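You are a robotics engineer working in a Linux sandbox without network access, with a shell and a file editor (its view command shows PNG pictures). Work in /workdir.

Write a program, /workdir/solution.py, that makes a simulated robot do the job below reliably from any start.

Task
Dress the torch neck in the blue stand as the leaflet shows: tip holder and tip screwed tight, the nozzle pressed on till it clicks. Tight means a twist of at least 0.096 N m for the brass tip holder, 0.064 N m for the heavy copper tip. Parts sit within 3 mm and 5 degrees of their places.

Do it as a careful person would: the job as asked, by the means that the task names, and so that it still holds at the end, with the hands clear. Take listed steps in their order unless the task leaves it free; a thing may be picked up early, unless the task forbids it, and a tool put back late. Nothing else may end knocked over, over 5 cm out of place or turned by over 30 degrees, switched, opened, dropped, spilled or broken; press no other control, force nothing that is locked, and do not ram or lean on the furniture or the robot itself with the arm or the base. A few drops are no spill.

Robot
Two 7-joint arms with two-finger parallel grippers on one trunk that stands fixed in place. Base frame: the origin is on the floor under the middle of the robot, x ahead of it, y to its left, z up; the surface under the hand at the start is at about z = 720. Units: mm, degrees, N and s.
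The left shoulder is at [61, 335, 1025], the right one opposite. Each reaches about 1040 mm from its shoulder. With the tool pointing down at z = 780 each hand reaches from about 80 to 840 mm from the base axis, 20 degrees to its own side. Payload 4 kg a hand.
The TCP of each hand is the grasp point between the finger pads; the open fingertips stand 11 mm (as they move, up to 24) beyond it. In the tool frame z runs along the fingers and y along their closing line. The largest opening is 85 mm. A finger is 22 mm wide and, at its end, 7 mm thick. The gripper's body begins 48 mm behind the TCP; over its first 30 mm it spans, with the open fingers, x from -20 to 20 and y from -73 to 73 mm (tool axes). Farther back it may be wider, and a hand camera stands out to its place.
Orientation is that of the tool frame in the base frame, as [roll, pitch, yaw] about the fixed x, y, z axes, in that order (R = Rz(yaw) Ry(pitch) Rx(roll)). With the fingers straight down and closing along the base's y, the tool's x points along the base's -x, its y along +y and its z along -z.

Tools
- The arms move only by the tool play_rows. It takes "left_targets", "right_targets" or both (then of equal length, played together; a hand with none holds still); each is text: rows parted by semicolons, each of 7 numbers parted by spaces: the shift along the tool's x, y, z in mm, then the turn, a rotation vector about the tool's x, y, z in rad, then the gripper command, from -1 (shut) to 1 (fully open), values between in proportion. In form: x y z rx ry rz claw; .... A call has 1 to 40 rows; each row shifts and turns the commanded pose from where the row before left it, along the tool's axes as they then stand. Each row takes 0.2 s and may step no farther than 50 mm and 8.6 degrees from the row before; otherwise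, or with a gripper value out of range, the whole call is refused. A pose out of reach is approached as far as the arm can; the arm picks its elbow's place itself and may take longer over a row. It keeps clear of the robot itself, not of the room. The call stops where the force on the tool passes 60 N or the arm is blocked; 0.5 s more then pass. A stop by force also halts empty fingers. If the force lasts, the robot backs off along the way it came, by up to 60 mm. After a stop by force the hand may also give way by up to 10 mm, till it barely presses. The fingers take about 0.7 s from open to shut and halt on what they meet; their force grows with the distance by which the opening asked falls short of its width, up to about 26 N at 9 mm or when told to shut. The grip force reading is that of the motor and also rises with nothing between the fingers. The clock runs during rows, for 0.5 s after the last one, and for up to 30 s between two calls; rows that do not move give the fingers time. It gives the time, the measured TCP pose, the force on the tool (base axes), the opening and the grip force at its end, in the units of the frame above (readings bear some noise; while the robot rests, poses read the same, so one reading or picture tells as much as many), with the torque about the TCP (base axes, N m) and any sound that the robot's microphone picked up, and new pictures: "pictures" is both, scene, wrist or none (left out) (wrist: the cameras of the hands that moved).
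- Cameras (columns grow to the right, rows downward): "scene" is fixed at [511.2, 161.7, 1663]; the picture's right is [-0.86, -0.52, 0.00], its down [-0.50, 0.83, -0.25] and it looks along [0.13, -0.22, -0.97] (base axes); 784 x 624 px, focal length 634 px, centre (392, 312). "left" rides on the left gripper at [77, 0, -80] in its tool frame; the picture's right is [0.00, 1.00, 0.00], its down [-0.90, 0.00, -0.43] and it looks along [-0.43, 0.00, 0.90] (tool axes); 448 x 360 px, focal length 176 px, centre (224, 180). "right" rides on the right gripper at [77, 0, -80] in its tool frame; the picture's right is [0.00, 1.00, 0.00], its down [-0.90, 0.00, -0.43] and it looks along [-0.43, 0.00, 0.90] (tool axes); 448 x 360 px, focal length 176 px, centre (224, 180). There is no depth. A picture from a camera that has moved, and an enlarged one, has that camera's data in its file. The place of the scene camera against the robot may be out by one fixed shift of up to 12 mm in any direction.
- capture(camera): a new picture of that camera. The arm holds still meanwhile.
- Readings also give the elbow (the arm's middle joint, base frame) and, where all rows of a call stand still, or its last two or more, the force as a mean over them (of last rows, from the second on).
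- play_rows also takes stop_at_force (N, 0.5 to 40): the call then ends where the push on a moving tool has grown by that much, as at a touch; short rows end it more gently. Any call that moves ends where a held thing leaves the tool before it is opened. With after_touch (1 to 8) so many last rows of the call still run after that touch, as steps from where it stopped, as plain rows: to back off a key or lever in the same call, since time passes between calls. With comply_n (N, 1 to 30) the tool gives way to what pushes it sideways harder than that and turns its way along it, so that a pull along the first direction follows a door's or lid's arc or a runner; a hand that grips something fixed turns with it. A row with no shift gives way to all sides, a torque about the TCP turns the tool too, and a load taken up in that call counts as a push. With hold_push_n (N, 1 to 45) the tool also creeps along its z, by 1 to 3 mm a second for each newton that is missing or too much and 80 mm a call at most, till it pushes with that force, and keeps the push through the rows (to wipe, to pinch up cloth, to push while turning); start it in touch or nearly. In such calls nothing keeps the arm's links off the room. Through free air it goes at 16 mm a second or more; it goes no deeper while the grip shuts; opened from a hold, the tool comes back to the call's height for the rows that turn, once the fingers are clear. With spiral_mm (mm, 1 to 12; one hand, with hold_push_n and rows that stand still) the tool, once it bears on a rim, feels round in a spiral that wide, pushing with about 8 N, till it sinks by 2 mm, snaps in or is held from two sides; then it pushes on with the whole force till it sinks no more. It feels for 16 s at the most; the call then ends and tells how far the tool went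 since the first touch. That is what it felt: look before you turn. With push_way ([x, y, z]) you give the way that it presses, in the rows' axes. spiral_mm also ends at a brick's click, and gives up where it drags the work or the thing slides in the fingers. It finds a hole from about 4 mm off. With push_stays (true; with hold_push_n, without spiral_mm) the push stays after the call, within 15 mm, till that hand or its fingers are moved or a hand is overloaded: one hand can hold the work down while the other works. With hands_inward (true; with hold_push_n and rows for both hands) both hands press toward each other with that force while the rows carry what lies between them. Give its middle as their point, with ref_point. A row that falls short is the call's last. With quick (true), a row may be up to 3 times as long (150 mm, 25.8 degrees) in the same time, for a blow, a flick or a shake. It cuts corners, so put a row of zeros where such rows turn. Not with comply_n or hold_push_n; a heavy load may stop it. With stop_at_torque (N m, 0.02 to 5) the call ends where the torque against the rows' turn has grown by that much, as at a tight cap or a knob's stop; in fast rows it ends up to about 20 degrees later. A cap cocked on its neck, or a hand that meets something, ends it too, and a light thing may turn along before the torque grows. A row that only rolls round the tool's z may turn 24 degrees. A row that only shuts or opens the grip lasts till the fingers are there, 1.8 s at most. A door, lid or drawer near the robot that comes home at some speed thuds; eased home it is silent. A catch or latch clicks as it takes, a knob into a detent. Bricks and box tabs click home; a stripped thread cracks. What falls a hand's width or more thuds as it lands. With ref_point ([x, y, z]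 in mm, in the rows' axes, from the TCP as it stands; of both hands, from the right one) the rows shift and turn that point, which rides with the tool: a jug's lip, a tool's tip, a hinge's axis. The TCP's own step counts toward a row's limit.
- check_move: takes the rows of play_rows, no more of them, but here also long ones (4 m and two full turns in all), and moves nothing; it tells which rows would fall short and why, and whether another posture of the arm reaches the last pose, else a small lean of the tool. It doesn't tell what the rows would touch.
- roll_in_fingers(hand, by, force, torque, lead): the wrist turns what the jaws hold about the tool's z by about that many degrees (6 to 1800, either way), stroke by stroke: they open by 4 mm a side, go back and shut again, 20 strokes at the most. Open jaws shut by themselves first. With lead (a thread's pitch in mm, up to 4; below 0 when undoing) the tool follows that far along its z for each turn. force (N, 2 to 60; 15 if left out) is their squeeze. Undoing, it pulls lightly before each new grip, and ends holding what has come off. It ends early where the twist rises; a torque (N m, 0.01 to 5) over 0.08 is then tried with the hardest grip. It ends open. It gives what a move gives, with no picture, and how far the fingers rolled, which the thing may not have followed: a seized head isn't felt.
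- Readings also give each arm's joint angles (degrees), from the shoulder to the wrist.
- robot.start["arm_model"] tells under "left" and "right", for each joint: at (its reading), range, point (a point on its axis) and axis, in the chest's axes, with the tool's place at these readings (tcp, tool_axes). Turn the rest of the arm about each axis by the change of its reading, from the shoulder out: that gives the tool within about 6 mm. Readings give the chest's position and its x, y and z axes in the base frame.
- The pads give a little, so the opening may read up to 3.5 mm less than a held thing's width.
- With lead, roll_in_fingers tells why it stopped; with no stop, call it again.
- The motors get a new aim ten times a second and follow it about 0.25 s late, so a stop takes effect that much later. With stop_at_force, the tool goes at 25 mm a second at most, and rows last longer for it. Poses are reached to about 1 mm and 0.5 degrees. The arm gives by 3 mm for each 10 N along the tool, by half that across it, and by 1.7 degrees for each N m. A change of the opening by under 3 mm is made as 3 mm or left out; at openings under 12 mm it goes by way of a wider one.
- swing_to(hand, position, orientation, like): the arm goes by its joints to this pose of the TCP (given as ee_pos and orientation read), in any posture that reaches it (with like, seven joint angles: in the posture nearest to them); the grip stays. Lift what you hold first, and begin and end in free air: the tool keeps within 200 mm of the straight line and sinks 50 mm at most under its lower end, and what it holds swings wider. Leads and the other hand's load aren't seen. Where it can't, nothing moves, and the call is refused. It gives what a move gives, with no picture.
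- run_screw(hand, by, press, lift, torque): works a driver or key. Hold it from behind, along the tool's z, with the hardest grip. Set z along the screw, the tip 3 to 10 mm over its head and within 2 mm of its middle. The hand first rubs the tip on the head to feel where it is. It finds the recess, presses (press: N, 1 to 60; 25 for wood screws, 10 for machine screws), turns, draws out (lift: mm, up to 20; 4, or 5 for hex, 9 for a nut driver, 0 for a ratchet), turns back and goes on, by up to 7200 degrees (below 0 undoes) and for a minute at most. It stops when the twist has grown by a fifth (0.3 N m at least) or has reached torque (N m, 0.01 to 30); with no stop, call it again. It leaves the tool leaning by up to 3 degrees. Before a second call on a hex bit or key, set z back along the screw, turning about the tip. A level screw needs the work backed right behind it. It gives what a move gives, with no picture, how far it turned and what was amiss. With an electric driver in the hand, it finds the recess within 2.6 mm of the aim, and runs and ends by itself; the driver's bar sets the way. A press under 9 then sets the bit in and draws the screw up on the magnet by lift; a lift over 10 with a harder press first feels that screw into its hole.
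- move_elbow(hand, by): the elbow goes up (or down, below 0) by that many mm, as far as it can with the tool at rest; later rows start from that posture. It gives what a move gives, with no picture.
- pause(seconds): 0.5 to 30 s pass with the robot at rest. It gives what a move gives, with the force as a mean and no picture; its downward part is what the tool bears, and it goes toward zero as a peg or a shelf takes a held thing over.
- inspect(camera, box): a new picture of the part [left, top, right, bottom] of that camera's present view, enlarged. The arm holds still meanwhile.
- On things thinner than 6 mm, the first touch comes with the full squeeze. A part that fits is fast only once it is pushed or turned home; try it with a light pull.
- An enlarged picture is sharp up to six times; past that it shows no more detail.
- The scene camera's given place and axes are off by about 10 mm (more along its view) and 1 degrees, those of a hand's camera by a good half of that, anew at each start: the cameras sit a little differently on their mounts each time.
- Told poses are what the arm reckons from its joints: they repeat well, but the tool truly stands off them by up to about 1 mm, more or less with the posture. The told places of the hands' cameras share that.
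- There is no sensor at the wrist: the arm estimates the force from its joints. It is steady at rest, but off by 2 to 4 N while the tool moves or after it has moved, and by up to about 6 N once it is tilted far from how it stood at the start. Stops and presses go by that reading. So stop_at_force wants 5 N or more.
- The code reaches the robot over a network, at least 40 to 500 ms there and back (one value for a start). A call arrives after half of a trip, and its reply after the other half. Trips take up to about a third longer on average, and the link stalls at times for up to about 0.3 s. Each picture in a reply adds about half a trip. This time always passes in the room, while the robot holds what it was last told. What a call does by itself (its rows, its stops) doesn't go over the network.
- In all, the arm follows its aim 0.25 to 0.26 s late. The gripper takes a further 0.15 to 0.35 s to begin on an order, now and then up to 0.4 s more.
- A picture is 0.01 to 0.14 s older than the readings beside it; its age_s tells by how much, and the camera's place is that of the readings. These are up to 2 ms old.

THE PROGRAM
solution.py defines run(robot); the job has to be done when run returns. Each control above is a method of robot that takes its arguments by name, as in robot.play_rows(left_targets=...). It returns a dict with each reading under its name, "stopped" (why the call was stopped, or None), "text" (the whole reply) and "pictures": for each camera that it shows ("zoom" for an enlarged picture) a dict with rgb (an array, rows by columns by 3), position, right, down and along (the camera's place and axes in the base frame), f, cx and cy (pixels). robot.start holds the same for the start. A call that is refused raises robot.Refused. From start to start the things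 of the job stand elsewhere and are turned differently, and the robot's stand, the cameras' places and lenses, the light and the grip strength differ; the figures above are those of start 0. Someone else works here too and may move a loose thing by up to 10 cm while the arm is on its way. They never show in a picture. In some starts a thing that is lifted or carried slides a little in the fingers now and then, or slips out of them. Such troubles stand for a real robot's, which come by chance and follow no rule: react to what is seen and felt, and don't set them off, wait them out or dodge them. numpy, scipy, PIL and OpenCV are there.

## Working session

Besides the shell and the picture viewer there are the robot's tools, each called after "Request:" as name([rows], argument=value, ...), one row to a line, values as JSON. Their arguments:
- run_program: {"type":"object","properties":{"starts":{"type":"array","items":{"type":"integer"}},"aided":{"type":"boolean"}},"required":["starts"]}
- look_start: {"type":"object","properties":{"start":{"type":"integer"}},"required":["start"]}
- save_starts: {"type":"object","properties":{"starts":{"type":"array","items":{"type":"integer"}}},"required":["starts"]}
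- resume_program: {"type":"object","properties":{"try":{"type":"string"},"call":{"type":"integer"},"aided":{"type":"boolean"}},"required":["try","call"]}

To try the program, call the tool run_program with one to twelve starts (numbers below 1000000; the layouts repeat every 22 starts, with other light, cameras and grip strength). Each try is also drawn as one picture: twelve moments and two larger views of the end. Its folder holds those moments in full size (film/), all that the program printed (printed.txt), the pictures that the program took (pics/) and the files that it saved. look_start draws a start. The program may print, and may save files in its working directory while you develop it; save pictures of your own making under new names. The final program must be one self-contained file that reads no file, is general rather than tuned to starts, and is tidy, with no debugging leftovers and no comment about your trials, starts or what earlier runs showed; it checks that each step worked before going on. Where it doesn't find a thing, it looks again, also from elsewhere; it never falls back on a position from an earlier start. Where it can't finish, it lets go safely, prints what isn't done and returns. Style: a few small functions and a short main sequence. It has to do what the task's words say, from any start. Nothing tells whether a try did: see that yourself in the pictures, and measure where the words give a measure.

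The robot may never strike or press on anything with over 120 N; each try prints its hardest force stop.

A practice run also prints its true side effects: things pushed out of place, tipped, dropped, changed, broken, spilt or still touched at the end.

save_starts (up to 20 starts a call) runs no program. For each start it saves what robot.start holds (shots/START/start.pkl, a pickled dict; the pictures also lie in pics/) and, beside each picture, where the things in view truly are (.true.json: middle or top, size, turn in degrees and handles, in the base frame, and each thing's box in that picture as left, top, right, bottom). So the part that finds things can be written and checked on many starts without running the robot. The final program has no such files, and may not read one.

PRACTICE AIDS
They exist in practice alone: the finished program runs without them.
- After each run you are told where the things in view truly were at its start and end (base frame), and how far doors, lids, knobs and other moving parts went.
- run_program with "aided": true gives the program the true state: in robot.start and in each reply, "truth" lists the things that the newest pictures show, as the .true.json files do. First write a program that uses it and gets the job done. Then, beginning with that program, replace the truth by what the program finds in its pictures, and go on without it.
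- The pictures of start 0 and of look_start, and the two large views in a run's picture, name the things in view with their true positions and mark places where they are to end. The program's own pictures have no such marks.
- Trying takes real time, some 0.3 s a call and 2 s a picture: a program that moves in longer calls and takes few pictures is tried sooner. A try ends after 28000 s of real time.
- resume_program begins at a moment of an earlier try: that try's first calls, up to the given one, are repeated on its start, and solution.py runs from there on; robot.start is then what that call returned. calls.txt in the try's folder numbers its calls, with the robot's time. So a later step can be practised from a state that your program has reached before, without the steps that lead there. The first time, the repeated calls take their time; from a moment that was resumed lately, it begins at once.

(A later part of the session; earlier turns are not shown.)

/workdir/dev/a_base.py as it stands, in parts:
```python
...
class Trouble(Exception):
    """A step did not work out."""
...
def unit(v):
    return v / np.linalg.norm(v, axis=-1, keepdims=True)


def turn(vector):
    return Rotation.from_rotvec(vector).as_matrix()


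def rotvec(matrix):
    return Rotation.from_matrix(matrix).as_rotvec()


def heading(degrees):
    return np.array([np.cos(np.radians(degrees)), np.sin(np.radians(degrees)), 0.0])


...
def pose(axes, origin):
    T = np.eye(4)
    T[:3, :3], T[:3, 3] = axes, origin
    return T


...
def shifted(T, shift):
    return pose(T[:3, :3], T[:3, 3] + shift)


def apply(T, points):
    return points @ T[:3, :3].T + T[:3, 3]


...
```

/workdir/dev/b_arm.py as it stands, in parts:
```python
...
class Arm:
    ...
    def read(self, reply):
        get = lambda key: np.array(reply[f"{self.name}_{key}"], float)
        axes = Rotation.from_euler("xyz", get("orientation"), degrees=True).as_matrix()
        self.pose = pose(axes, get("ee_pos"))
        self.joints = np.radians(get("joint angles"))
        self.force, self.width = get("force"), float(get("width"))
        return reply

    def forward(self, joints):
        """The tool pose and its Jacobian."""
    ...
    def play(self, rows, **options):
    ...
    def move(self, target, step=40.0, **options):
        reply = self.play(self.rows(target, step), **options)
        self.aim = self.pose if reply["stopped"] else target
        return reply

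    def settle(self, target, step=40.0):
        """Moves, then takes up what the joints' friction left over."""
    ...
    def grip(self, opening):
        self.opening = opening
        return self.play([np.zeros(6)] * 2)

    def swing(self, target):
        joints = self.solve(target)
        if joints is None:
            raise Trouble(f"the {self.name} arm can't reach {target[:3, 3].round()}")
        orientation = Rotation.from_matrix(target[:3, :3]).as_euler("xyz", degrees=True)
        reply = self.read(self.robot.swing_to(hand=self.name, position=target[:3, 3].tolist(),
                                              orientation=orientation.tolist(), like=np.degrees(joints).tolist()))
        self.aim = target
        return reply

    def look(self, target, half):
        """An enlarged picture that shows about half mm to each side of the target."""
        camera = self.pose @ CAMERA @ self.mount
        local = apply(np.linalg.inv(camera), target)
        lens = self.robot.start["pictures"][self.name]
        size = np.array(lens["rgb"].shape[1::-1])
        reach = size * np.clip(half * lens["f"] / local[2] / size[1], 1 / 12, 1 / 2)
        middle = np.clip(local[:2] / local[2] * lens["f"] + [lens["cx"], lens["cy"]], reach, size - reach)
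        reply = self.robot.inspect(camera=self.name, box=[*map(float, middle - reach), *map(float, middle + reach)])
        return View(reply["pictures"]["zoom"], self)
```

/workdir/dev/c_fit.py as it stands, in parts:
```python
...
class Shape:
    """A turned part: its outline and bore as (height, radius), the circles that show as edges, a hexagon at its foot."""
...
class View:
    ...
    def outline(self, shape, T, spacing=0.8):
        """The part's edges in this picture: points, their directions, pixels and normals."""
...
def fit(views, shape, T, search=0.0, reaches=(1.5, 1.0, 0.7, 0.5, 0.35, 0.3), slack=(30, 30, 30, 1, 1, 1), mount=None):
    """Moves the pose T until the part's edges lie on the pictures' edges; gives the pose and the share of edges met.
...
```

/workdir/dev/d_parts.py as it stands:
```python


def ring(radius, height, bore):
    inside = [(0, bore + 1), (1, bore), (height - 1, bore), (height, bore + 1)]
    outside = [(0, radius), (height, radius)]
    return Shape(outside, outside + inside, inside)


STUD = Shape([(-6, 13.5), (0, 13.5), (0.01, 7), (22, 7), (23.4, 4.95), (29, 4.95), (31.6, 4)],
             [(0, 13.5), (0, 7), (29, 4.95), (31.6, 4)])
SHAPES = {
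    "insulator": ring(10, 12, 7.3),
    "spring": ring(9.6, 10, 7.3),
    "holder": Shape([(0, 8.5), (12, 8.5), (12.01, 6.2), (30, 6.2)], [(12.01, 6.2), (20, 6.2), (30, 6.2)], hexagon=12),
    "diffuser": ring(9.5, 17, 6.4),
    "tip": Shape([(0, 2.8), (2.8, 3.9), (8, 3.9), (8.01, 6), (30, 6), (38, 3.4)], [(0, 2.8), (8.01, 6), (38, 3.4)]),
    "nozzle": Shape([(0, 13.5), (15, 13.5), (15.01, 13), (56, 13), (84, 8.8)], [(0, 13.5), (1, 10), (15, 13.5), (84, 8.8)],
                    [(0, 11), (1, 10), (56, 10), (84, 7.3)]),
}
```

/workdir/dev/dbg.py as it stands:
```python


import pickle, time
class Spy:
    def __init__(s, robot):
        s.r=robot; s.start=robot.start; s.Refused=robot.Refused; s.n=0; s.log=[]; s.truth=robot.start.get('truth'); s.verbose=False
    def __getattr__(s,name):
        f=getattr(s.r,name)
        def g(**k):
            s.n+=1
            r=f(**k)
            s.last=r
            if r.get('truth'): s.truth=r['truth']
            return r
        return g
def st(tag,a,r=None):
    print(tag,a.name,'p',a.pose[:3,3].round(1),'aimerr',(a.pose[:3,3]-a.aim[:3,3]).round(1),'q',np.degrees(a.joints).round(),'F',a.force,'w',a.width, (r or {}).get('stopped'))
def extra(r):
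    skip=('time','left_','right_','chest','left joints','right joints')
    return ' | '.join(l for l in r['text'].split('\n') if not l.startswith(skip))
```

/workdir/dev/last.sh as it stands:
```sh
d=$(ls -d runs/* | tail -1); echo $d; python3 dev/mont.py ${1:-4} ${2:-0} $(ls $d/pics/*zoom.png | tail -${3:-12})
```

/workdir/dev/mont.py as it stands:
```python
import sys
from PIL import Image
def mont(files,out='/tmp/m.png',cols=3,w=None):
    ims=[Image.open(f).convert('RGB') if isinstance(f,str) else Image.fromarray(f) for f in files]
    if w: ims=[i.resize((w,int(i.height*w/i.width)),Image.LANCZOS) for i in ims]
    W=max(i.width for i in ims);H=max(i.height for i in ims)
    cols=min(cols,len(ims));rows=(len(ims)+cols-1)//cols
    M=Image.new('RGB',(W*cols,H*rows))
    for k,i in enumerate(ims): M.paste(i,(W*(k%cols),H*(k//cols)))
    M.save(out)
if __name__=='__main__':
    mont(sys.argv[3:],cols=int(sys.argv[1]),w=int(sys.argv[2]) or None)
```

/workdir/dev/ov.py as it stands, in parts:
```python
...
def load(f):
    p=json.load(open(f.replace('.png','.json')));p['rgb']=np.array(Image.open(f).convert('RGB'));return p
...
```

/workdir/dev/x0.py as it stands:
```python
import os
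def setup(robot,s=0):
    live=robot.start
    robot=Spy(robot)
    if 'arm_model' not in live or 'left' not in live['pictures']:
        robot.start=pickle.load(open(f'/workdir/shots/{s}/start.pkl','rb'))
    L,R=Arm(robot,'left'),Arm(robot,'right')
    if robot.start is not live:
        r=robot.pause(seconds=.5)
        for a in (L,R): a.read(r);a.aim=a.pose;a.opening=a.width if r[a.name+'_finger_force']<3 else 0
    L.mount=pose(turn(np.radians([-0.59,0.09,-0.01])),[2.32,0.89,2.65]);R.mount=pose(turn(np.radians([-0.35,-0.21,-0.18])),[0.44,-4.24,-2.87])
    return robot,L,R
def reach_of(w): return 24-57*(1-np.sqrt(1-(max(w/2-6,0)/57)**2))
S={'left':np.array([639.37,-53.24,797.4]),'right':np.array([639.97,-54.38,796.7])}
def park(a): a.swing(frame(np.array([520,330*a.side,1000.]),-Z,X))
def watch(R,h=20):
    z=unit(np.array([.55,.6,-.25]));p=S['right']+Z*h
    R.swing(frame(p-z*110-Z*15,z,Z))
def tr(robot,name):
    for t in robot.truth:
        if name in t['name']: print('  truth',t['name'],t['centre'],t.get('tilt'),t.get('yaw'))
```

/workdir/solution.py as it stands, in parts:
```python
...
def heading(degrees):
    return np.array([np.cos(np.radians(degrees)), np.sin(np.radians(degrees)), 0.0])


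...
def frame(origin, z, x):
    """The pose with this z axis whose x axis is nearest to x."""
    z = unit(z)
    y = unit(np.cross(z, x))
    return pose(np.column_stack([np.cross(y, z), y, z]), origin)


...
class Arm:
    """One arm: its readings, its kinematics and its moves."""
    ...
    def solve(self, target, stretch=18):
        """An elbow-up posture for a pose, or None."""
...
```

View /tmp/m.png

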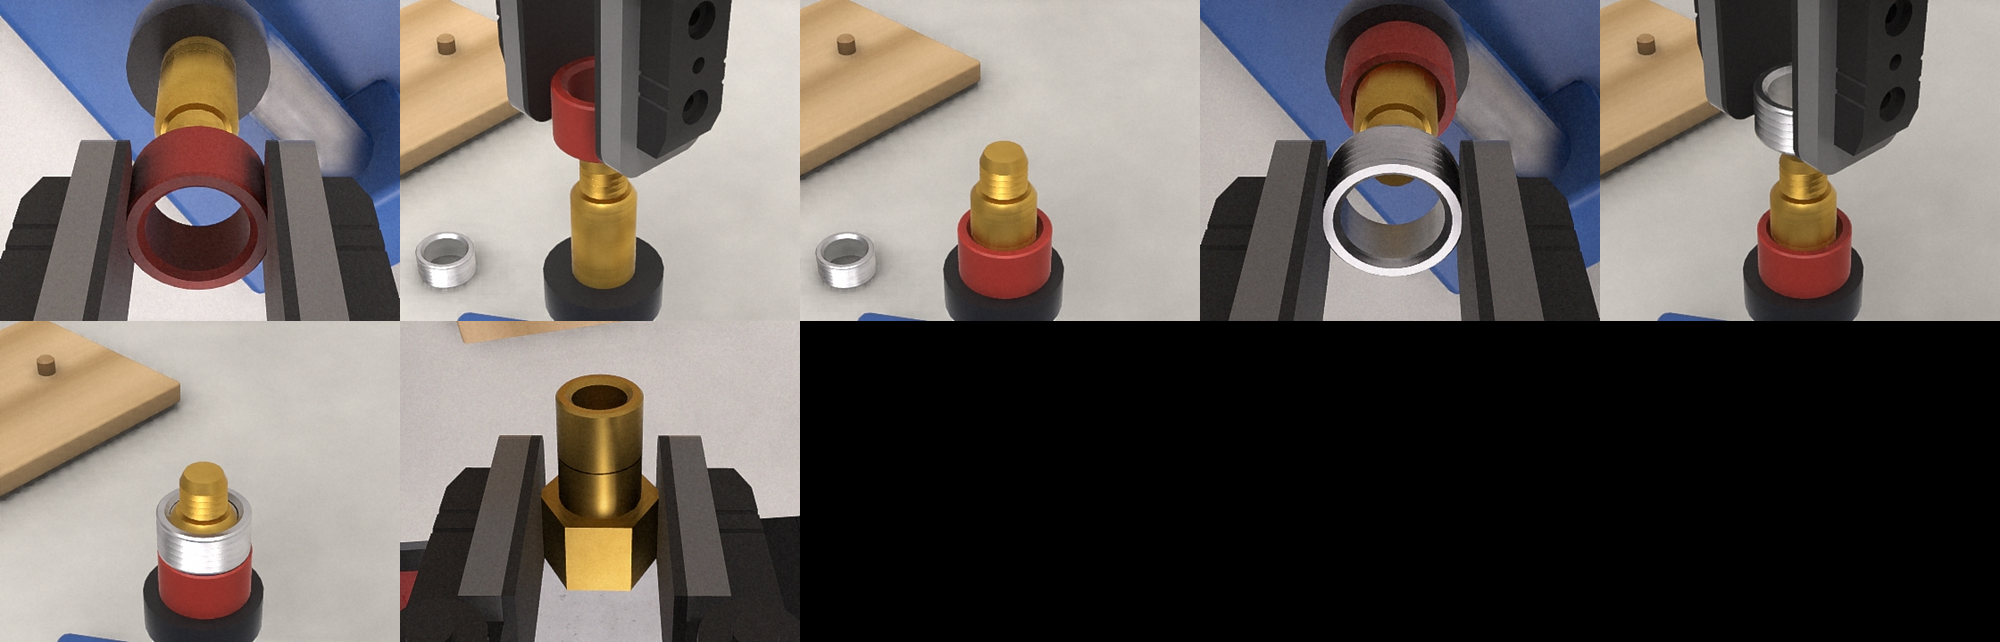

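```bash
cd /workdir; head -3 runs/008_start0/printed.txt; tail -3 runs/008_start0/calls.txt; cat > /tmp/k.py <<'E'
import sys;sys.path.insert(0,'/workdir')
from solution import *
class R: start=pickle.load(open('/workdir/shots/0/start.pkl','rb'))
a=Arm(R,'left')
for p in ([639,-53,840.],[730,28,840],[600,100,840]):
  for az in range(-110,50,20):
    q=a.solve(frame(np.array(p),heading(az),Z));print(p,az,None if q is None else np.degrees(q).round())
E
python3 /tmp/k.py
```

```text
/workdir/runs/008_start0 True
grip left p [572.7  67.7 746. ] aimerr [ 0.8 -0.4  0. ] q [ 22.  55.  -9.  77.  10.  48. -34.] F [0.3 0.2 0.5] w 20.0 None
over left p [639.2 -53.1 859.2] aimerr [-0.6  0.4 -0.7] q [ 32.  66.  -8.  31.   7.  84. -35.] F [-0.3 -0.1 -0.2] w 20.0 None
40 69.1 s play_rows
41 70.6 s play_rows
42 70.7 s inspect
[639, -53, 840.0] -110 [  5.  94. -12.  27. -72.  98. 120.]
[639, -53, 840.0] -90 [  1.  80. -13.  68. -86.  78. 148.]
[639, -53, 840.0] -70 [-28. 112. -82.  91. -37.   8. 150.]
[639, -53, 840.0] -50 [ 28.  72.  10. 107.  25. -93.  -9.]
[639, -53, 840.0] -30 [  7.  84. -40. 110.  14. -90.  41.]
[639, -53, 840.0] -10 [  39.   74.  -16.  102.  148.   95. -165.]
[639, -53, 840.0] 10 [  52.   76.  -10.   84.  117.   90. -158.]
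[639, -53, 840.0] 30 [  57.   83.   -6.   57.   95.   93. -139.]
[730, 28, 840] -110 None
[730, 28, 840] -90 [ -4.  90. -13.  38. -77.  86. 127.]
[730, 28, 840] -70 [ -6.  79. -13.  73. -99.  71. 155.]
[730, 28, 840] -50 [ 11.  73.   5.  93.  41. -83. -12.]
[730, 28, 840] -30 [ -6.  83. -39. 102.  25. -74.  35.]
[730, 28, 840] -10 [  24.   74.  -14.  100.  162.   88. -165.]
[730, 28, 840] 10 [  40.   75.   -8.   86.  129.   84. -160.]
[730, 28, 840] 30 [  46.   82.   -5.   61.  103.   86. -142.]
[600, 100, 840] -110 [ -9.  86. -10.  47. -64. 104. 134.]
[600, 100, 840] -90 [-13.  77.  -9.  78. -76.  87. 153.]
[600, 100, 840] -70 [ -9.  72.  -2. 101.  79. -87.  -6.]
[600, 100, 840] -50 [-47. 106. -63. 117.  54. -31.  59.]
[600, 100, 840] -30 [-18.  89. -39. 127.  35. -91.  51.]
[600, 100, 840] -10 [ 41.  75.   5. 126. 149. 106. 165.]
[600, 100, 840] 10 [  37.   75.  -17.  113.  -52. -107.    4.]
[600, 100, 840] 30 [  41.   76.  -22.   94.  -71. -107.   16.]
```

```bash
cd /workdir; python3 - <<'E'
s=open('dev/b_arm.py').read()
a=s.index('    def swing(');b=s.index('    def look(')
s=s[:a]+'''    def hop(self, joints, target=None):
        """One short swing to a posture."""
        target = self.forward(joints)[0] if target is None else target
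        self.read(self.robot.swing_to(hand=self.name, position=target[:3, 3].tolist(),
                                      orientation=euler(target), like=np.degrees(joints).tolist()))
        self.aim = target

    def swing(self, target, joints=None):
        joints = self.solve(target) if joints is None else joints
        if joints is None:
            raise Trouble(f"the {self.name} arm can't reach {target[:3, 3].round()}")
        first = self.joints
        floor = min(self.pose[2, 3], target[2, 3]) - 15
        for lift in (0, 0.15, 0.3, 0.45, 0.6):
            way = lambda t: first + (joints - first) * t - np.eye(7)[1] * lift * np.sin(np.pi * t)
            if min(self.forward(way(t))[0][2, 3] for t in np.linspace(0, 1, 20)) > floor:
                break
        count = int(np.abs(joints - first)[:6].max() / 0.8 + lift / 0.14) + 1
        for k in range(1, count):
            self.hop(way(k / count))
        self.hop(joints, target)

'''+s[b:]
open('dev/b_arm.py','w').write(s)
s=open('dev/a_base.py').read()
s=s.replace('''def heading(''','''def euler(T):
    """Roll, pitch and yaw in degrees; also where the x axis stands upright."""
    yaw = np.arctan2(T[1, 0], T[0, 0])
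    R = turn(-yaw * Z) @ T[:3, :3]
    return np.degrees([np.arctan2(-R[1, 2], R[1, 1]), np.arctan2(-R[2, 0], R[0, 0]), yaw]).tolist()


def heading(''')
open('dev/a_base.py','w').write(s)
E
cat > dev/t4.py <<'E'
def run(robot):
    robot,L,R=setup(robot);L.opening=0
    o=np.array([634.65,136.58,741.95]);d=np.array([0.9904,-0.095,-0.0999])
    z=unit(-Z+d*(d@Z))
    G=frame(o+d*10-z*17,z,d)
    held=np.linalg.inv(G)@frame(o,d,Z)
    v=L.look(apply(L.pose@held,Z*15),25)
    T,q=fit([v],SHAPES['holder'],L.pose@held,search=2,slack=(2,2,2,.1,.1,.1));print(held.round(2),q);held=np.linalg.inv(L.pose)@T;print(held.round(2))
    P=frame(np.zeros(3),heading(-40),Z);Q=frame(S['left']+Z*32,Z,-P[:3,2]);P=Q@np.linalg.inv(held);print(P.round(2))
    L.swing(shifted(P,Z*80));L.settle(shifted(P,Z*4));st('over',L)
    v=L.look(S['left']+Z*30,36);w=R.look(S['right']+Z*35,36);tr(robot,'holder')
    TOP=Shape(STUD.outline[4:],STUD.rims[2:])
    for vs in ([v],[w]):
        A,qa=fit(vs,SHAPES['holder'],L.pose@held,search=2,slack=(2,2,2,.1,.1,.1))
        B,qb=fit(vs,STUD,pose(np.eye(3),S['left']),search=2,slack=(2,2,.5,.003,.003,.003))
        print(A[:3,3].round(2),A[:3,2].round(3),qa,B[:3,3].round(2),qb)
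    for k in range(10):
        r=L.move(shifted(L.aim,-Z*1),1,stop_at_force=6);st('down',L,r);print(extra(r))
        if r['stopped'] or L.force[2]>5:break
    R.look(S['right']+Z*35,30);tr(robot,'holder')
    r=L.grip(32);print(extra(r));L.move(shifted(L.aim,-L.aim[:3,2]*60))
    R.look(S['right']+Z*35,30);tr(robot,'holder')
E
cat dev/a_base.py dev/b_arm.py dev/c_fit.py dev/d_parts.py dev/dbg.py dev/x0.py dev/t4.py > solution.py
```

```text
(no output)
```

Request:
resume_program(try="runs/008_start0", call=42, aided=true)

```text
start 0: the program ran to its end; ended at 100 s after 25 calls; force stops 0; side effects: none; picture: runs/009_start0/film.png
truly, at the start (base frame, mm): blue torch neck stand middle [615.0, -71.0, 774.0], turned 36.0 degrees; red neck insulator middle [572.0, 68.0, 726.0], turned -129.0 degrees; steel nozzle spring middle [660.0, 49.0, 725.0], turned -152.0 degrees; white gas diffuser middle [590.0, -386.0, 728.0], turned 157.0 degrees; brass tip holder middle [650.0, 135.0, 740.0], turned -5.0 degrees; heavy copper tip middle [519.0, -343.0, 726.0], turned -24.0 degrees; conical nozzle middle [667.0, -236.0, 745.0], turned -145.0 degrees; small spares board middle [665.0, -284.0, 734.0], turned -83.0 degrees; small parts board middle [680.0, 155.0, 729.0], turned -86.0 degrees
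truly, at the end (base frame, mm): blue torch neck stand middle [615.0, -71.0, 774.0], turned 36.0 degrees; red neck insulator middle [639.0, -53.0, 804.0], turned -130.0 degrees; steel nozzle spring middle [639.0, -53.0, 815.0], turned -154.0 degrees; white gas diffuser middle [590.0, -386.0, 728.0], turned 157.0 degrees; brass tip holder middle [639.0, -53.0, 841.0], turned 141.0 degrees; heavy copper tip middle [519.0, -343.0, 726.0], turned -24.0 degrees; conical nozzle middle [667.0, -236.0, 745.0], turned -145.0 degrees; small spares board middle [665.0, -284.0, 734.0], turned -83.0 degrees; small parts board middle [680.0, 155.0, 729.0], turned -86.0 degrees; torch neck leaflet middle [953.0, -165.0, 853.0], turned -107.0 degrees; blue work t-shirt middle [682.0, -542.0, 768.0], its own corners (two of the hem, then the upper outer ends) [[674.0, -448.0, 728.0], [701.0, -553.0, 726.0], [553.0, -462.0, 736.0], [742.0, -473.0, 725.0]], the middle of its top edge [650.0, -653.0, 729.0], 12% lying open; folded blue t-shirt middle [677.0, 417.0, 749.0], turned -89.0 degrees; grey laundry tray middle [660.0, -550.0, 750.0], turned 180.0 degrees; folded blue t-shirt middle [682.0, 422.0, 729.0], turned -91.0 degrees
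[[  0.   0.   1. -10.]
 [ -0.   1.  -0.   0.]
 [ -1.  -0.   0.  17.]
 [  0.   0.   0.   1.]] 0.8098871888283823
[[-2.000e-02 -1.000e-02  1.000e+00 -9.440e+00]
 [-1.000e-02  1.000e+00  1.000e-02  5.500e-01]
 [-1.000e+00 -1.000e-02 -2.000e-02  1.763e+01]
 [ 0.000e+00  0.000e+00  0.000e+00  1.000e+00]]
[[ 2.0000e-02 -6.3000e-01  7.7000e-01  6.2629e+02]
 [-1.0000e-02 -7.7000e-01 -6.3000e-01 -4.1750e+01]
 [ 1.0000e+00  1.0000e-02 -2.0000e-02  8.3926e+02]
 [ 0.0000e+00  0.0000e+00  0.0000e+00  1.0000e+00]]
over left p [626.3 -41.8 843.5] aimerr [ 0.  -0.   0.2] q [  2.  80. -35. 113.  25. -82.  35.] F [ 0.7 -3.3  1.1] w 19.6 None
  truth brass tip holder [640.0, -53.0, 848.0] 2 140.0
[638.85 -52.94 834.04] [-0.009  0.009  1.   ] 0.7804931973956639 [638.85 -53.75 797.42] 0.40166621842177236
[639.67 -55.62 833.53] [ 0.004 -0.044  0.999] 0.554029693575077 [640.7  -54.85 797.22] 0.4629748551586327
down left p [626.1 -41.7 842.3] aimerr [-0.2  0.1  0. ] q [  2.  80. -35. 113.  25. -82.  35.] F [ 0.5 -3.1  1.3] w 19.6 None

down left p [626.1 -41.7 840.8] aimerr [-0.2  0.1 -0.5] q [  2.  80. -35. 113.  25. -82.  35.] F [ 0.3 -3.2  1.1] w 19.6 None

down left p [626.1 -41.8 839.9] aimerr [-0.2 -0.  -0.4] q [  2.  80. -35. 113.  25. -82.  35.] F [ 0.3 -3.7  1.2] w 19.6 None

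down left p [626.1 -41.6 838.5] aimerr [-0.2  0.2 -0.8] q [  2.  81. -35. 113.  25. -82.  35.] F [-0.2 -3.9  1.2] w 19.6 None

down left p [626.1 -41.6 838.6] aimerr [-0.2  0.2  0.3] q [  2.  81. -35. 113.  25. -82.  35.] F [-0.3 -3.8  1.2] w 19.6 None

down left p [626.  -41.7 837.6] aimerr [-0.3  0.1  0.3] q [  2.  81. -35. 113.  25. -82.  35.] F [-0.1 -4.4  0.6] w 19.6 None

down left p [625.8 -41.8 836.2] aimerr [-0.5 -0.  -0.1] q [  2.  81. -34. 112.  25. -82.  35.] F [-0.6 -4.4  0.7] w 19.6 None

down left p [625.8 -41.8 836.2] aimerr [-0.5 -0.   0.9] q [  2.  81. -34. 112.  25. -82.  35.] F [-0.7 -4.1  3. ] w 19.6 None

down left p [625.7 -41.8 836.1] aimerr [-0.6 -0.   1.8] q [  2.  81. -34. 112.  25. -83.  35.] F [-1.  -3.8  5. ] w 19.6 None

down left p [625.7 -41.8 836.1] aimerr [-0.6 -0.   2.8] q [  2.  81. -34. 112.  25. -83.  35.] F [-1.5 -3.5  6.4] w 19.6 None

  truth brass tip holder [639.0, -53.0, 841.0] 0 141.0

  truth brass tip holder [639.0, -53.0, 841.0] 0 141.0
```

```bash
cd /workdir; sh dev/last.sh 4 0 4; d=$(ls -d runs/* | tail -1); cat $d/printed.txt
```

```text
runs/009_start0
[[  0.   0.   1. -10.]
 [ -0.   1.  -0.   0.]
 [ -1.  -0.   0.  17.]
 [  0.   0.   0.   1.]] 0.8098871888283823
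[[-2.000e-02 -1.000e-02  1.000e+00 -9.440e+00]
 [-1.000e-02  1.000e+00  1.000e-02  5.500e-01]
 [-1.000e+00 -1.000e-02 -2.000e-02  1.763e+01]
 [ 0.000e+00  0.000e+00  0.000e+00  1.000e+00]]
[[ 2.0000e-02 -6.3000e-01  7.7000e-01  6.2629e+02]
 [-1.0000e-02 -7.7000e-01 -6.3000e-01 -4.1750e+01]
 [ 1.0000e+00  1.0000e-02 -2.0000e-02  8.3926e+02]
 [ 0.0000e+00  0.0000e+00  0.0000e+00  1.0000e+00]]
over left p [626.3 -41.8 843.5] aimerr [ 0.  -0.   0.2] q [  2.  80. -35. 113.  25. -82.  35.] F [ 0.7 -3.3  1.1] w 19.6 None
  truth brass tip holder [640.0, -53.0, 848.0] 2 140.0
[638.85 -52.94 834.04] [-0.009  0.009  1.   ] 0.7804931973956639 [638.85 -53.75 797.42] 0.40166621842177236
[639.67 -55.62 833.53] [ 0.004 -0.044  0.999] 0.554029693575077 [640.7  -54.85 797.22] 0.4629748551586327
down left p [626.1 -41.7 842.3] aimerr [-0.2  0.1  0. ] q [  2.  80. -35. 113.  25. -82.  35.] F [ 0.5 -3.1  1.3] w 19.6 None

down left p [626.1 -41.7 840.8] aimerr [-0.2  0.1 -0.5] q [  2.  80. -35. 113.  25. -82.  35.] F [ 0.3 -3.2  1.1] w 19.6 None

down left p [626.1 -41.8 839.9] aimerr [-0.2 -0.  -0.4] q [  2.  80. -35. 113.  25. -82.  35.] F [ 0.3 -3.7  1.2] w 19.6 None

down left p [626.1 -41.6 838.5] aimerr [-0.2  0.2 -0.8] q [  2.  81. -35. 113.  25. -82.  35.] F [-0.2 -3.9  1.2] w 19.6 None

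down left p [626.1 -41.6 838.6] aimerr [-0.2  0.2  0.3] q [  2.  81. -35. 113.  25. -82.  35.] F [-0.3 -3.8  1.2] w 19.6 None

down left p [626.  -41.7 837.6] aimerr [-0.3  0.1  0.3] q [  2.  81. -35. 113.  25. -82.  35.] F [-0.1 -4.4  0.6] w 19.6 None

down left p [625.8 -41.8 836.2] aimerr [-0.5 -0.  -0.1] q [  2.  81. -34. 112.  25. -82.  35.] F [-0.6 -4.4  0.7] w 19.6 None

down left p [625.8 -41.8 836.2] aimerr [-0.5 -0.   0.9] q [  2.  81. -34. 112.  25. -82.  35.] F [-0.7 -4.1  3. ] w 19.6 None

down left p [625.7 -41.8 836.1] aimerr [-0.6 -0.   1.8] q [  2.  81. -34. 112.  25. -83.  35.] F [-1.  -3.8  5. ] w 19.6 None

down left p [625.7 -41.8 836.1] aimerr [-0.6 -0.   2.8] q [  2.  81. -34. 112.  25. -83.  35.] F [-1.5 -3.5  6.4] w 19.6 None

  truth brass tip holder [639.0, -53.0, 841.0] 0 141.0

  truth brass tip holder [639.0, -53.0, 841.0] 0 141.0
```

View /tmp/m.png

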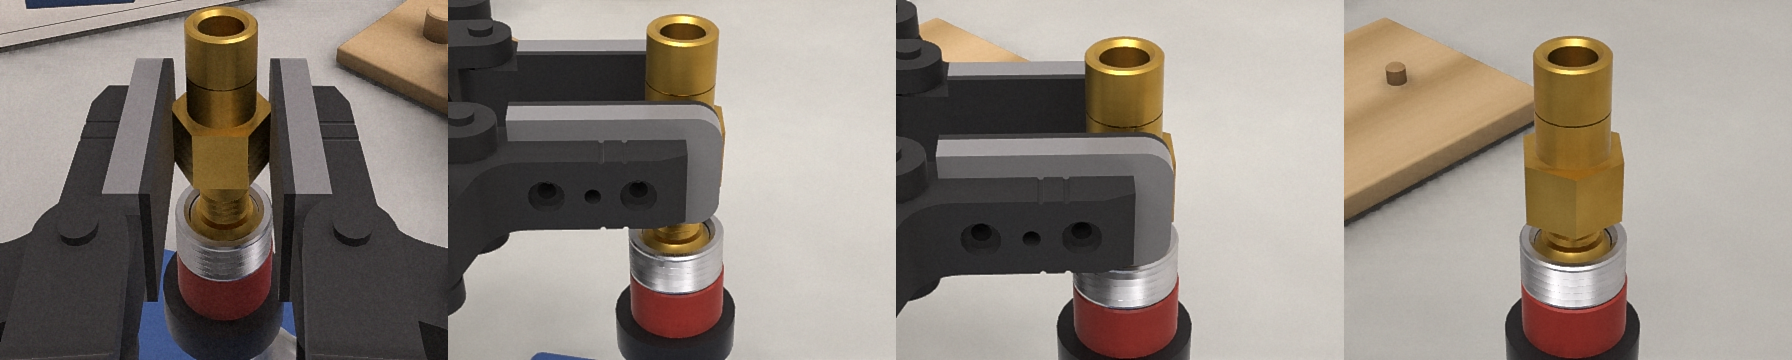

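```bash
cd /workdir; cat > dev/t4.py <<'E'
def run(robot):
    robot,L,R=setup(robot)
    L.move(shifted(L.aim,-L.aim[:3,2]*30+Z*10))
    R.move(shifted(R.aim,Z*100-R.aim[:3,2]*60))
    G=frame(S['right']+Z*(29+14+24),-Z,X)
    R.swing(shifted(G,Z*50));R.grip(28);R.settle(G);st('at',R)
    for k in range(3):
        r=R.read(robot.roll_in_fingers(hand='right',by=360 if k==0 else 1800,force=15,torque=0.14,lead=1.5));st('roll',R,r);print(extra(r),r['right_ft_torque'],r['time'],R.pose[:3,0].round(2))
        L.look(S['left']+Z*35,30);tr(robot,'holder');tr(robot,'stand')
E
cat dev/a_base.py dev/b_arm.py dev/c_fit.py dev/d_parts.py dev/dbg.py dev/x0.py dev/t4.py > solution.py; tail -2 runs/009_start0/calls.txt
```

```text
66 100.0 s play_rows
67 100.1 s inspect
```

Request:
resume_program(try="runs/009_start0", call=67, aided=true)

```text
start 0: the program ran to its end; ended at 253 s after 19 calls; force stops 0; side effects: none; picture: runs/010_start0/film.png
truly, at the start (base frame, mm): blue torch neck stand middle [615.0, -71.0, 774.0], turned 36.0 degrees; red neck insulator middle [572.0, 68.0, 726.0], turned -129.0 degrees; steel nozzle spring middle [660.0, 49.0, 725.0], turned -152.0 degrees; white gas diffuser middle [590.0, -386.0, 728.0], turned 157.0 degrees; brass tip holder middle [650.0, 135.0, 740.0], turned -5.0 degrees; heavy copper tip middle [519.0, -343.0, 726.0], turned -24.0 degrees; conical nozzle middle [667.0, -236.0, 745.0], turned -145.0 degrees; small spares board middle [665.0, -284.0, 734.0], turned -83.0 degrees; small parts board middle [680.0, 155.0, 729.0], turned -86.0 degrees
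truly, at the end (base frame, mm): blue torch neck stand middle [615.0, -71.0, 774.0], turned 36.0 degrees; red neck insulator middle [639.0, -53.0, 804.0], turned -130.0 degrees; steel nozzle spring middle [639.0, -53.0, 815.0], turned -154.0 degrees; white gas diffuser middle [590.0, -386.0, 728.0], turned 157.0 degrees; brass tip holder middle [639.0, -53.0, 835.0], turned 156.0 degrees; heavy copper tip middle [519.0, -343.0, 726.0], turned -24.0 degrees; conical nozzle middle [667.0, -236.0, 745.0], turned -145.0 degrees; small parts board middle [680.0, 155.0, 729.0], turned -86.0 degrees; small spares board middle [665.0, -284.0, 734.0], turned -83.0 degrees; torch neck leaflet middle [953.0, -165.0, 853.0], turned -107.0 degrees; folded blue t-shirt middle [677.0, 417.0, 749.0], turned -89.0 degrees; folded blue t-shirt middle [682.0, 422.0, 729.0], turned -91.0 degrees
at right p [639.9 -53.4 864.1] aimerr [0.  0.3 0.6] q [ 22.  55.  -8.  53.   7.  72. -29.] F [ 1.7 -0.5 -0.4] w 28.3 None
roll right p [639.4 -53.9 863.1] aimerr [-0.5 -0.2 -0.4] q [ 24.  55.  -4.  53.   3.  73. -27.] F [ 1.9 -0.7  0.1] w 20.0 None
fingers rolled: 360.0 | strokes: 4 [-0.05, 0.23, -0.05] 154.7 [ 1. -0. -0.]
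  truth brass tip holder [639.0, -53.0, 840.0] 0 141.0
  truth blue torch neck stand [615.0, -71.0, 774.0] 0 36.0
roll right p [641.  -53.9 860.4] aimerr [ 1.1 -0.2 -3.1] q [  37.   56.   30.   55.  -26.   74. -162.] F [ 1.2 -0.6  0.4] w 20.0 None
fingers rolled: 870.0 | strokes: 6 [0.1, 0.08, -0.06] 215.8 [-0.87 -0.5  -0.01]
  truth brass tip holder [639.0, -53.0, 836.0] 0 -8.0
  truth blue torch neck stand [615.0, -71.0, 774.0] 0 36.0
roll right p [640.1 -54.2 859.7] aimerr [ 0.2 -0.5 -3.8] q [ 24.  55.  -4.  54.   4.  71. -10.] F [ 2.6 -0.6  0.8] w 20.7 the twist at the wrist rose to the torque asked for
fingers rolled: 192.0 | strokes: 4 | stopped: the twist at the wrist rose to the torque asked for [0.03, 0.32, -0.01] 253.1 [0.95 0.31 0.01]
  truth brass tip holder [639.0, -53.0, 835.0] 0 156.0
  truth blue torch neck stand [615.0, -71.0, 774.0] 0 36.0
```

```bash
cd /workdir; sh dev/last.sh 4 0 4; d=$(ls -d runs/* | tail -1); tail -1 $d/calls.txt
```

```text
runs/010_start0
86 253.3 s inspect
```

View /tmp/m.png

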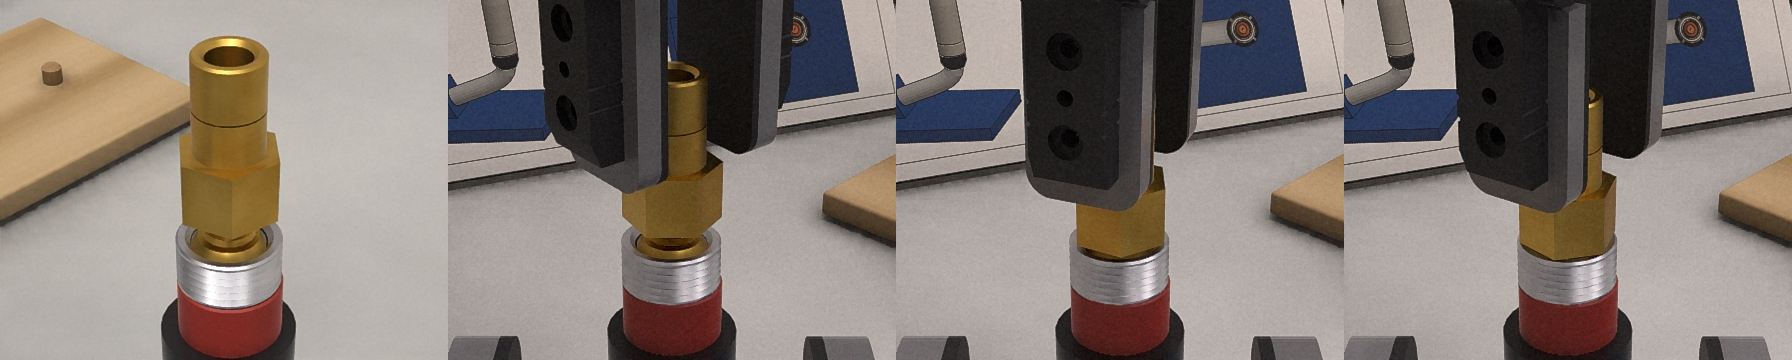

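```bash
cd /workdir; cat > dev/t4.py <<'E'
def run(robot):
    robot,L,R=setup(robot)
    def yaw():
        robot.capture(camera='left');return [(t['name'][:5],t['centre'],t['yaw']) for t in robot.truth if 'holder' in t['name'] or 'stand' in t['name']]
    R.grip(0)
    print(R.width,robot.last['right_ft_torque'])
    for k in range(14):
        r=R.move(R.aim@pose(turn(Z*np.radians(4 if k<8 else 8)),np.zeros(3)));print(k,r['right_ft_torque'],r['right_orientation'][2],extra(r), yaw() if k%3==1 else '')
    R.grip(22);print(yaw(),robot.last['right_ft_torque'])
    R.grip(0)
    out=unit((R.pivots[1]-R.pose[:3,3])*[1,1,0])
    for k in range(6):
        r=R.move(shifted(R.aim,out*2),1);st('pull',R,r)
    print(yaw())
E
cat dev/a_base.py dev/b_arm.py dev/c_fit.py dev/d_parts.py dev/dbg.py dev/x0.py dev/t4.py > solution.py
```

```text
(no output)
```

Request:
resume_program(try="runs/010_start0", call=86, aided=true)

```text
start 0: the program crashed; ended at 273 s after 23 calls; force stops 0; side effects: none; picture: runs/011_start0/film.png
truly, at the start (base frame, mm): blue torch neck stand middle [615.0, -71.0, 774.0], turned 36.0 degrees; red neck insulator middle [572.0, 68.0, 726.0], turned -129.0 degrees; steel nozzle spring middle [660.0, 49.0, 725.0], turned -152.0 degrees; white gas diffuser middle [590.0, -386.0, 728.0], turned 157.0 degrees; brass tip holder middle [650.0, 135.0, 740.0], turned -5.0 degrees; heavy copper tip middle [519.0, -343.0, 726.0], turned -24.0 degrees; conical nozzle middle [667.0, -236.0, 745.0], turned -145.0 degrees; small spares board middle [665.0, -284.0, 734.0], turned -83.0 degrees; small parts board middle [680.0, 155.0, 729.0], turned -86.0 degrees
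truly, at the end (base frame, mm): blue torch neck stand middle [615.0, -71.0, 774.0], turned 36.0 degrees; red neck insulator middle [639.0, -53.0, 804.0], turned -130.0 degrees; steel nozzle spring middle [639.0, -53.0, 815.0], turned -154.0 degrees; white gas diffuser middle [590.0, -386.0, 728.0], turned 157.0 degrees; brass tip holder middle [639.0, -53.0, 835.0], turned 152.0 degrees; heavy copper tip middle [519.0, -343.0, 726.0], turned -24.0 degrees; conical nozzle middle [667.0, -236.0, 745.0], turned -145.0 degrees; small parts board middle [680.0, 155.0, 729.0], turned -86.0 degrees; small spares board middle [665.0, -284.0, 734.0], turned -83.0 degrees; torch neck leaflet middle [953.0, -165.0, 853.0], turned -107.0 degrees; folded blue t-shirt middle [677.0, 417.0, 749.0], turned -89.0 degrees; folded blue t-shirt middle [682.0, 422.0, 729.0], turned -91.0 degrees
12.9 [0.04, 0.35, -0.02]
0 [-0.01, 0.17, 0.12] 13.8  
1 [0.09, 0.17, 0.04] 9.7  [('blue ', [615.0, -71.0, 774.0], 36.0), ('brass', [639.0, -53.0, 835.0], 155.0)]
2 [0.02, 0.32, 0.04] 5.6  
3 [-0.03, 0.24, -0.03] 1.9  
4 [-0.02, 0.39, 0.0] -2.3  [('blue ', [615.0, -71.0, 774.0], 36.0), ('brass', [639.0, -53.0, 835.0], 154.0)]
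5 [0.15, 0.17, -0.16] -6.2  
6 [0.15, 0.12, -0.21] -10.3  
7 [0.03, 0.21, -0.02] -14.3  [('blue ', [615.0, -71.0, 774.0], 36.0), ('brass', [639.0, -53.0, 835.0], 154.0)]
8 [0.21, 0.21, -0.03] -22.3  
9 [0.04, 0.38, -0.07] -30.5  
10 [0.11, 0.1, -0.08] -38.3  [('blue ', [615.0, -71.0, 774.0], 36.0), ('brass', [639.0, -53.0, 835.0], 152.0)]
11 [0.03, 0.48, 0.06] -46.3  
12 [0.21, 0.3, -0.01] -54.2  
13 [0.05, 0.2, -0.08] -62.1  [('blue ', [615.0, -71.0, 774.0], 36.0), ('brass', [639.0, -53.0, 835.0], 151.0)]
Traceback (most recent call last):
  File "solution.py", line 443, in run
    R.grip(22);print(yaw(),robot.last['right_ft_torque'])
                           ~~~~~~~~~~^^^^^^^^^^^^^^^^^^^
KeyError: 'right_ft_torque'
```

```bash
cd /workdir; d=$(ls -d runs/* | tail -1); head -12 $d/printed.txt
```

```text
12.9 [0.04, 0.35, -0.02]
0 [-0.01, 0.17, 0.12] 13.8  
1 [0.09, 0.17, 0.04] 9.7  [('blue ', [615.0, -71.0, 774.0], 36.0), ('brass', [639.0, -53.0, 835.0], 155.0)]
2 [0.02, 0.32, 0.04] 5.6  
3 [-0.03, 0.24, -0.03] 1.9  
4 [-0.02, 0.39, 0.0] -2.3  [('blue ', [615.0, -71.0, 774.0], 36.0), ('brass', [639.0, -53.0, 835.0], 154.0)]
5 [0.15, 0.17, -0.16] -6.2  
6 [0.15, 0.12, -0.21] -10.3  
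7 [0.03, 0.21, -0.02] -14.3  [('blue ', [615.0, -71.0, 774.0], 36.0), ('brass', [639.0, -53.0, 835.0], 154.0)]
8 [0.21, 0.21, -0.03] -22.3  
9 [0.04, 0.38, -0.07] -30.5  
10 [0.11, 0.1, -0.08] -38.3  [('blue ', [615.0, -71.0, 774.0], 36.0), ('brass', [639.0, -53.0, 835.0], 152.0)]
```

```bash
cd /workdir; cat > dev/t4.py <<'E'
def run(robot):
    robot,L,R=setup(robot)
    def yaw():
        robot.capture(camera='left');return [(t['centre'],t['yaw']) for t in robot.truth if 'holder' in t['name'] or 'stand' in t['name']]
    rz=lambda d:pose(turn(Z*np.radians(d)),np.zeros(3))
    for shut in (False,True):
      for tq in (0.02,0.04,0.07) if not shut else (0.08,0.11,0.14,0.17,0.2,0.25):
        R.grip(22);R.move(R.aim@rz(-30 if tq not in(0.02,) else 0))
        if shut: R.grip(0)
        a=R.pose
        r=R.play([np.r_[0,0,0,0,0,np.radians(2)]]*15,stop_at_torque=tq);R.aim=R.pose
        print(shut,tq,np.degrees(rotvec(a[:3,:3].T@R.pose[:3,:3]))[2].round(1),r['right_ft_torque'][2],str(r['stopped'])[:25],r['right_finger_force'])
    print(yaw())
    out=unit((R.pivots[1]-R.pose[:3,3])*[1,1,0])
    for k in range(6):
        r=R.move(shifted(R.aim,out*2),1);print(R.force,(R.pose[:3,3]-R.aim[:3,3]).round(1))
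    print(yaw())
E
cat dev/a_base.py dev/b_arm.py dev/c_fit.py dev/d_parts.py dev/dbg.py dev/x0.py dev/t4.py > solution.py
```

```text
(no output)
```

Request:
resume_program(try="runs/010_start0", call=86, aided=true)

```text
start 0: the program ran to its end; ended at 321 s after 42 calls; force stops 0; side effects: neck holder is still touched; picture: runs/012_start0/film.png
truly, at the start (base frame, mm): blue torch neck stand middle [615.0, -71.0, 774.0], turned 36.0 degrees; red neck insulator middle [572.0, 68.0, 726.0], turned -129.0 degrees; steel nozzle spring middle [660.0, 49.0, 725.0], turned -152.0 degrees; white gas diffuser middle [590.0, -386.0, 728.0], turned 157.0 degrees; brass tip holder middle [650.0, 135.0, 740.0], turned -5.0 degrees; heavy copper tip middle [519.0, -343.0, 726.0], turned -24.0 degrees; conical nozzle middle [667.0, -236.0, 745.0], turned -145.0 degrees; small spares board middle [665.0, -284.0, 734.0], turned -83.0 degrees; small parts board middle [680.0, 155.0, 729.0], turned -86.0 degrees
truly, at the end (base frame, mm): blue torch neck stand middle [613.0, -72.0, 777.0], turned 36.0 degrees; red neck insulator middle [637.0, -55.0, 808.0], turned -130.0 degrees; steel nozzle spring middle [636.0, -55.0, 818.0], turned -154.0 degrees; white gas diffuser middle [590.0, -386.0, 728.0], turned 157.0 degrees; brass tip holder middle [636.0, -56.0, 839.0], turned 152.0 degrees; heavy copper tip middle [519.0, -343.0, 726.0], turned -24.0 degrees; conical nozzle middle [667.0, -236.0, 745.0], turned -145.0 degrees; small parts board middle [680.0, 155.0, 729.0], turned -86.0 degrees; small spares board middle [665.0, -284.0, 734.0], turned -83.0 degrees; torch neck leaflet middle [953.0, -165.0, 853.0], turned -107.0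 degrees; folded blue t-shirt middle [677.0, 417.0, 749.0], turned -89.0 degrees; folded blue t-shirt middle [682.0, 422.0, 729.0], turned -91.0 degrees
False 0.02 30.2 -0.08 None 0.1
False 0.04 1.6 -0.05 stopped in row 3 (right h 0.1
False 0.07 29.9 -0.08 None 0.1
True 0.08 0.6 -0.17 stopped in row 2 (right h 25.4
True 0.11 4.5 -0.17 stopped in row 3 (right h 25.9
True 0.14 10.2 -0.11 stopped in row 6 (right h 25.5
True 0.17 11.3 0.03 stopped in row 7 (right h 25.8
True 0.2 30.2 -0.08 None 25.8
True 0.25 29.9 -0.14 None 25.1
[([615.0, -71.0, 774.0], 36.0), ([639.0, -53.0, 835.0], 152.0)]
[4.8 0.8 1.3] [ 1.7  0.9 -0.1]
[8.4 2.8 1.4] [ 3.4  1.6 -0.1]
[11.   3.1  0.4] [4.4 1.8 0.6]
[12.1  4.7  0.9] [5.2 2.  1.9]
[14.1  5.7 -0.7] [5.4 2.1 2.8]
[13.9  6.2  1.1] [6.7 2.5 3.3]
[([613.0, -72.0, 777.0], 36.0), ([636.0, -56.0, 839.0], 152.0)]
```

```bash
cd /workdir; cat > dev/t4.py <<'E'
def run(robot):
    robot,L,R=setup(robot)
    def yaw():
        robot.capture(camera='left');return [(t['centre'],t['yaw']) for t in robot.truth if 'holder' in t['name'] or 'stand' in t['name']]
    c=S['right']+Z*43
    about=lambda T,d:pose(turn(-Z*np.radians(d)),c-turn(-Z*np.radians(d))@c)@T
    def stroke(d,n,**k):
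        rows=[];a=R.pose
        for i in range(n):
            T=about(R.aim,d/n);rows+=R.rows(T);R.aim=T
        r=R.play(rows,**k)
        if r['stopped']: R.aim=R.pose
        return np.degrees(rotvec(R.pose[:3,:3]@a[:3,:3].T))[2].round(1),r['right_ft_torque'][2],str(r['stopped'])[:20],R.force.tolist(),R.width
    out=unit((c-R.pivots[1])*[1,1,0])
    z=unit(-Z+out*np.tan(np.radians(18)));G=frame(c-z*20,z,out)
    R.grip(26)
    for shut in (False,True):
      for tq in (0.04,0.07,0.1,0.14) if not shut else (0.1,0.14,0.2,0.26):
        R.grip(26);R.move(about(G,-20))
        if shut: R.grip(0)
        print(shut,tq,stroke(40,14,stop_at_torque=tq))
    print(yaw())
    R.grip(30)
    R.move(frame(S['right']+Z*(24+24),-Z,heading(152+30+180)));R.grip(0);print(R.width,yaw())
    for tq in (0.2,0.25,0.3,0.4,0.5,0.7):
        print(tq,stroke(16,8,stop_at_torque=tq),robot.last.get('sound'),extra(robot.last)[-60:],yaw())
E
cat dev/a_base.py dev/b_arm.py dev/c_fit.py dev/d_parts.py dev/dbg.py dev/x0.py dev/t4.py > solution.py
```

```text
(no output)
```

Request:
resume_program(try="runs/010_start0", call=86, aided=true)

```text
start 0: the program ran to its end; ended at 323 s after 47 calls; force stops 0; side effects: neck holder is still touched; picture: runs/013_start0/film.png
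truly, at the start (base frame, mm): blue torch neck stand middle [615.0, -71.0, 774.0], turned 36.0 degrees; red neck insulator middle [572.0, 68.0, 726.0], turned -129.0 degrees; steel nozzle spring middle [660.0, 49.0, 725.0], turned -152.0 degrees; white gas diffuser middle [590.0, -386.0, 728.0], turned 157.0 degrees; brass tip holder middle [650.0, 135.0, 740.0], turned -5.0 degrees; heavy copper tip middle [519.0, -343.0, 726.0], turned -24.0 degrees; conical nozzle middle [667.0, -236.0, 745.0], turned -145.0 degrees; small spares board middle [665.0, -284.0, 734.0], turned -83.0 degrees; small parts board middle [680.0, 155.0, 729.0], turned -86.0 degrees
truly, at the end (base frame, mm): blue torch neck stand middle [615.0, -71.0, 774.0], turned 36.0 degrees; red neck insulator middle [639.0, -53.0, 804.0], turned -130.0 degrees; steel nozzle spring middle [640.0, -53.0, 815.0], turned -154.0 degrees; white gas diffuser middle [590.0, -386.0, 728.0], turned 157.0 degrees; brass tip holder middle [639.0, -53.0, 835.0], turned 140.0 degrees; heavy copper tip middle [519.0, -343.0, 726.0], turned -24.0 degrees; conical nozzle middle [667.0, -236.0, 745.0], turned -145.0 degrees; small parts board middle [680.0, 155.0, 729.0], turned -86.0 degrees; small spares board middle [665.0, -284.0, 734.0], turned -83.0 degrees; torch neck leaflet middle [953.0, -165.0, 853.0], turned -107.0 degrees; folded blue t-shirt middle [677.0, 417.0, 749.0], turned -89.0 degrees; folded blue t-shirt middle [682.0, 422.0, 729.0], turned -91.0 degrees
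False 0.04 (np.float64(-4.7), 0.05, 'stopped in row 3 (ri', [2.2, -0.4, 1.2], 26.0)
False 0.07 (np.float64(-2.5), -0.01, 'stopped in row 3 (ri', [2.0, -0.5, 1.7], 26.0)
False 0.1 (np.float64(-39.9), -0.02, 'None', [1.6, -1.2, 0.2], 26.0)
False 0.14 (np.float64(-39.8), 0.05, 'None', [2.4, -3.2, -1.1], 26.0)
True 0.1 (np.float64(-3.5), 0.0, 'stopped in row 3 (ri', [1.6, -0.5, 0.9], 12.9)
True 0.14 (np.float64(-1.2), 0.01, 'stopped in row 2 (ri', [1.8, -1.7, 0.3], 12.9)
True 0.2 (np.float64(-6.2), 0.09, 'stopped in row 3 (ri', [1.1, -1.5, 0.2], 12.9)
True 0.26 (np.float64(-39.9), 0.08, 'None', [1.7, -2.0, 0.2], 12.9)
[([615.0, -71.0, 774.0], 36.0), ([639.0, -53.0, 835.0], 149.0)]
17.2 [([615.0, -71.0, 774.0], 36.0), ([639.0, -53.0, 835.0], 149.0)]
0.2 (np.float64(-13.4), -0.1, 'stopped in row 8 (ri', [1.4, -0.7, 0.2], 17.2) None the amount asked; the commanded pose is now the measured one [([615.0, -71.0, 774.0], 36.0), ([639.0, -53.0, 835.0], 140.0)]
0.25 (np.float64(-0.4), -0.11, 'stopped in row 2 (ri', [2.7, -1.2, 0.2], 17.2) None the amount asked; the commanded pose is now the measured one [([615.0, -71.0, 774.0], 36.0), ([639.0, -53.0, 835.0], 140.0)]
0.3 (np.float64(-0.3), 0.03, 'stopped in row 2 (ri', [1.9, -0.9, -0.1], 17.2) None the amount asked; the commanded pose is now the measured one [([615.0, -71.0, 774.0], 36.0), ([639.0, -53.0, 835.0], 140.0)]
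0.4 (np.float64(-15.8), 0.2, 'None', [1.5, -1.1, -0.8], 19.1) None  [([615.0, -71.0, 774.0], 36.0), ([639.0, -53.0, 835.0], 140.0)]
0.5 (np.float64(-16.2), -0.05, 'None', [2.4, -1.7, 0.9], 19.6) None  [([615.0, -71.0, 774.0], 36.0), ([639.0, -53.0, 835.0], 140.0)]
0.7 (np.float64(-16.4), -0.18, 'None', [2.0, -0.2, 0.3], 18.4) None  [([615.0, -71.0, 774.0], 36.0), ([639.0, -53.0, 835.0], 140.0)]
```

```bash
cd /workdir; d=$(ls -d runs/* | tail -1); head -9 $d/printed.txt
```

```text
False 0.04 (np.float64(-4.7), 0.05, 'stopped in row 3 (ri', [2.2, -0.4, 1.2], 26.0)
False 0.07 (np.float64(-2.5), -0.01, 'stopped in row 3 (ri', [2.0, -0.5, 1.7], 26.0)
False 0.1 (np.float64(-39.9), -0.02, 'None', [1.6, -1.2, 0.2], 26.0)
False 0.14 (np.float64(-39.8), 0.05, 'None', [2.4, -3.2, -1.1], 26.0)
True 0.1 (np.float64(-3.5), 0.0, 'stopped in row 3 (ri', [1.6, -0.5, 0.9], 12.9)
True 0.14 (np.float64(-1.2), 0.01, 'stopped in row 2 (ri', [1.8, -1.7, 0.3], 12.9)
True 0.2 (np.float64(-6.2), 0.09, 'stopped in row 3 (ri', [1.1, -1.5, 0.2], 12.9)
True 0.26 (np.float64(-39.9), 0.08, 'None', [1.7, -2.0, 0.2], 12.9)
[([615.0, -71.0, 774.0], 36.0), ([639.0, -53.0, 835.0], 149.0)]
```

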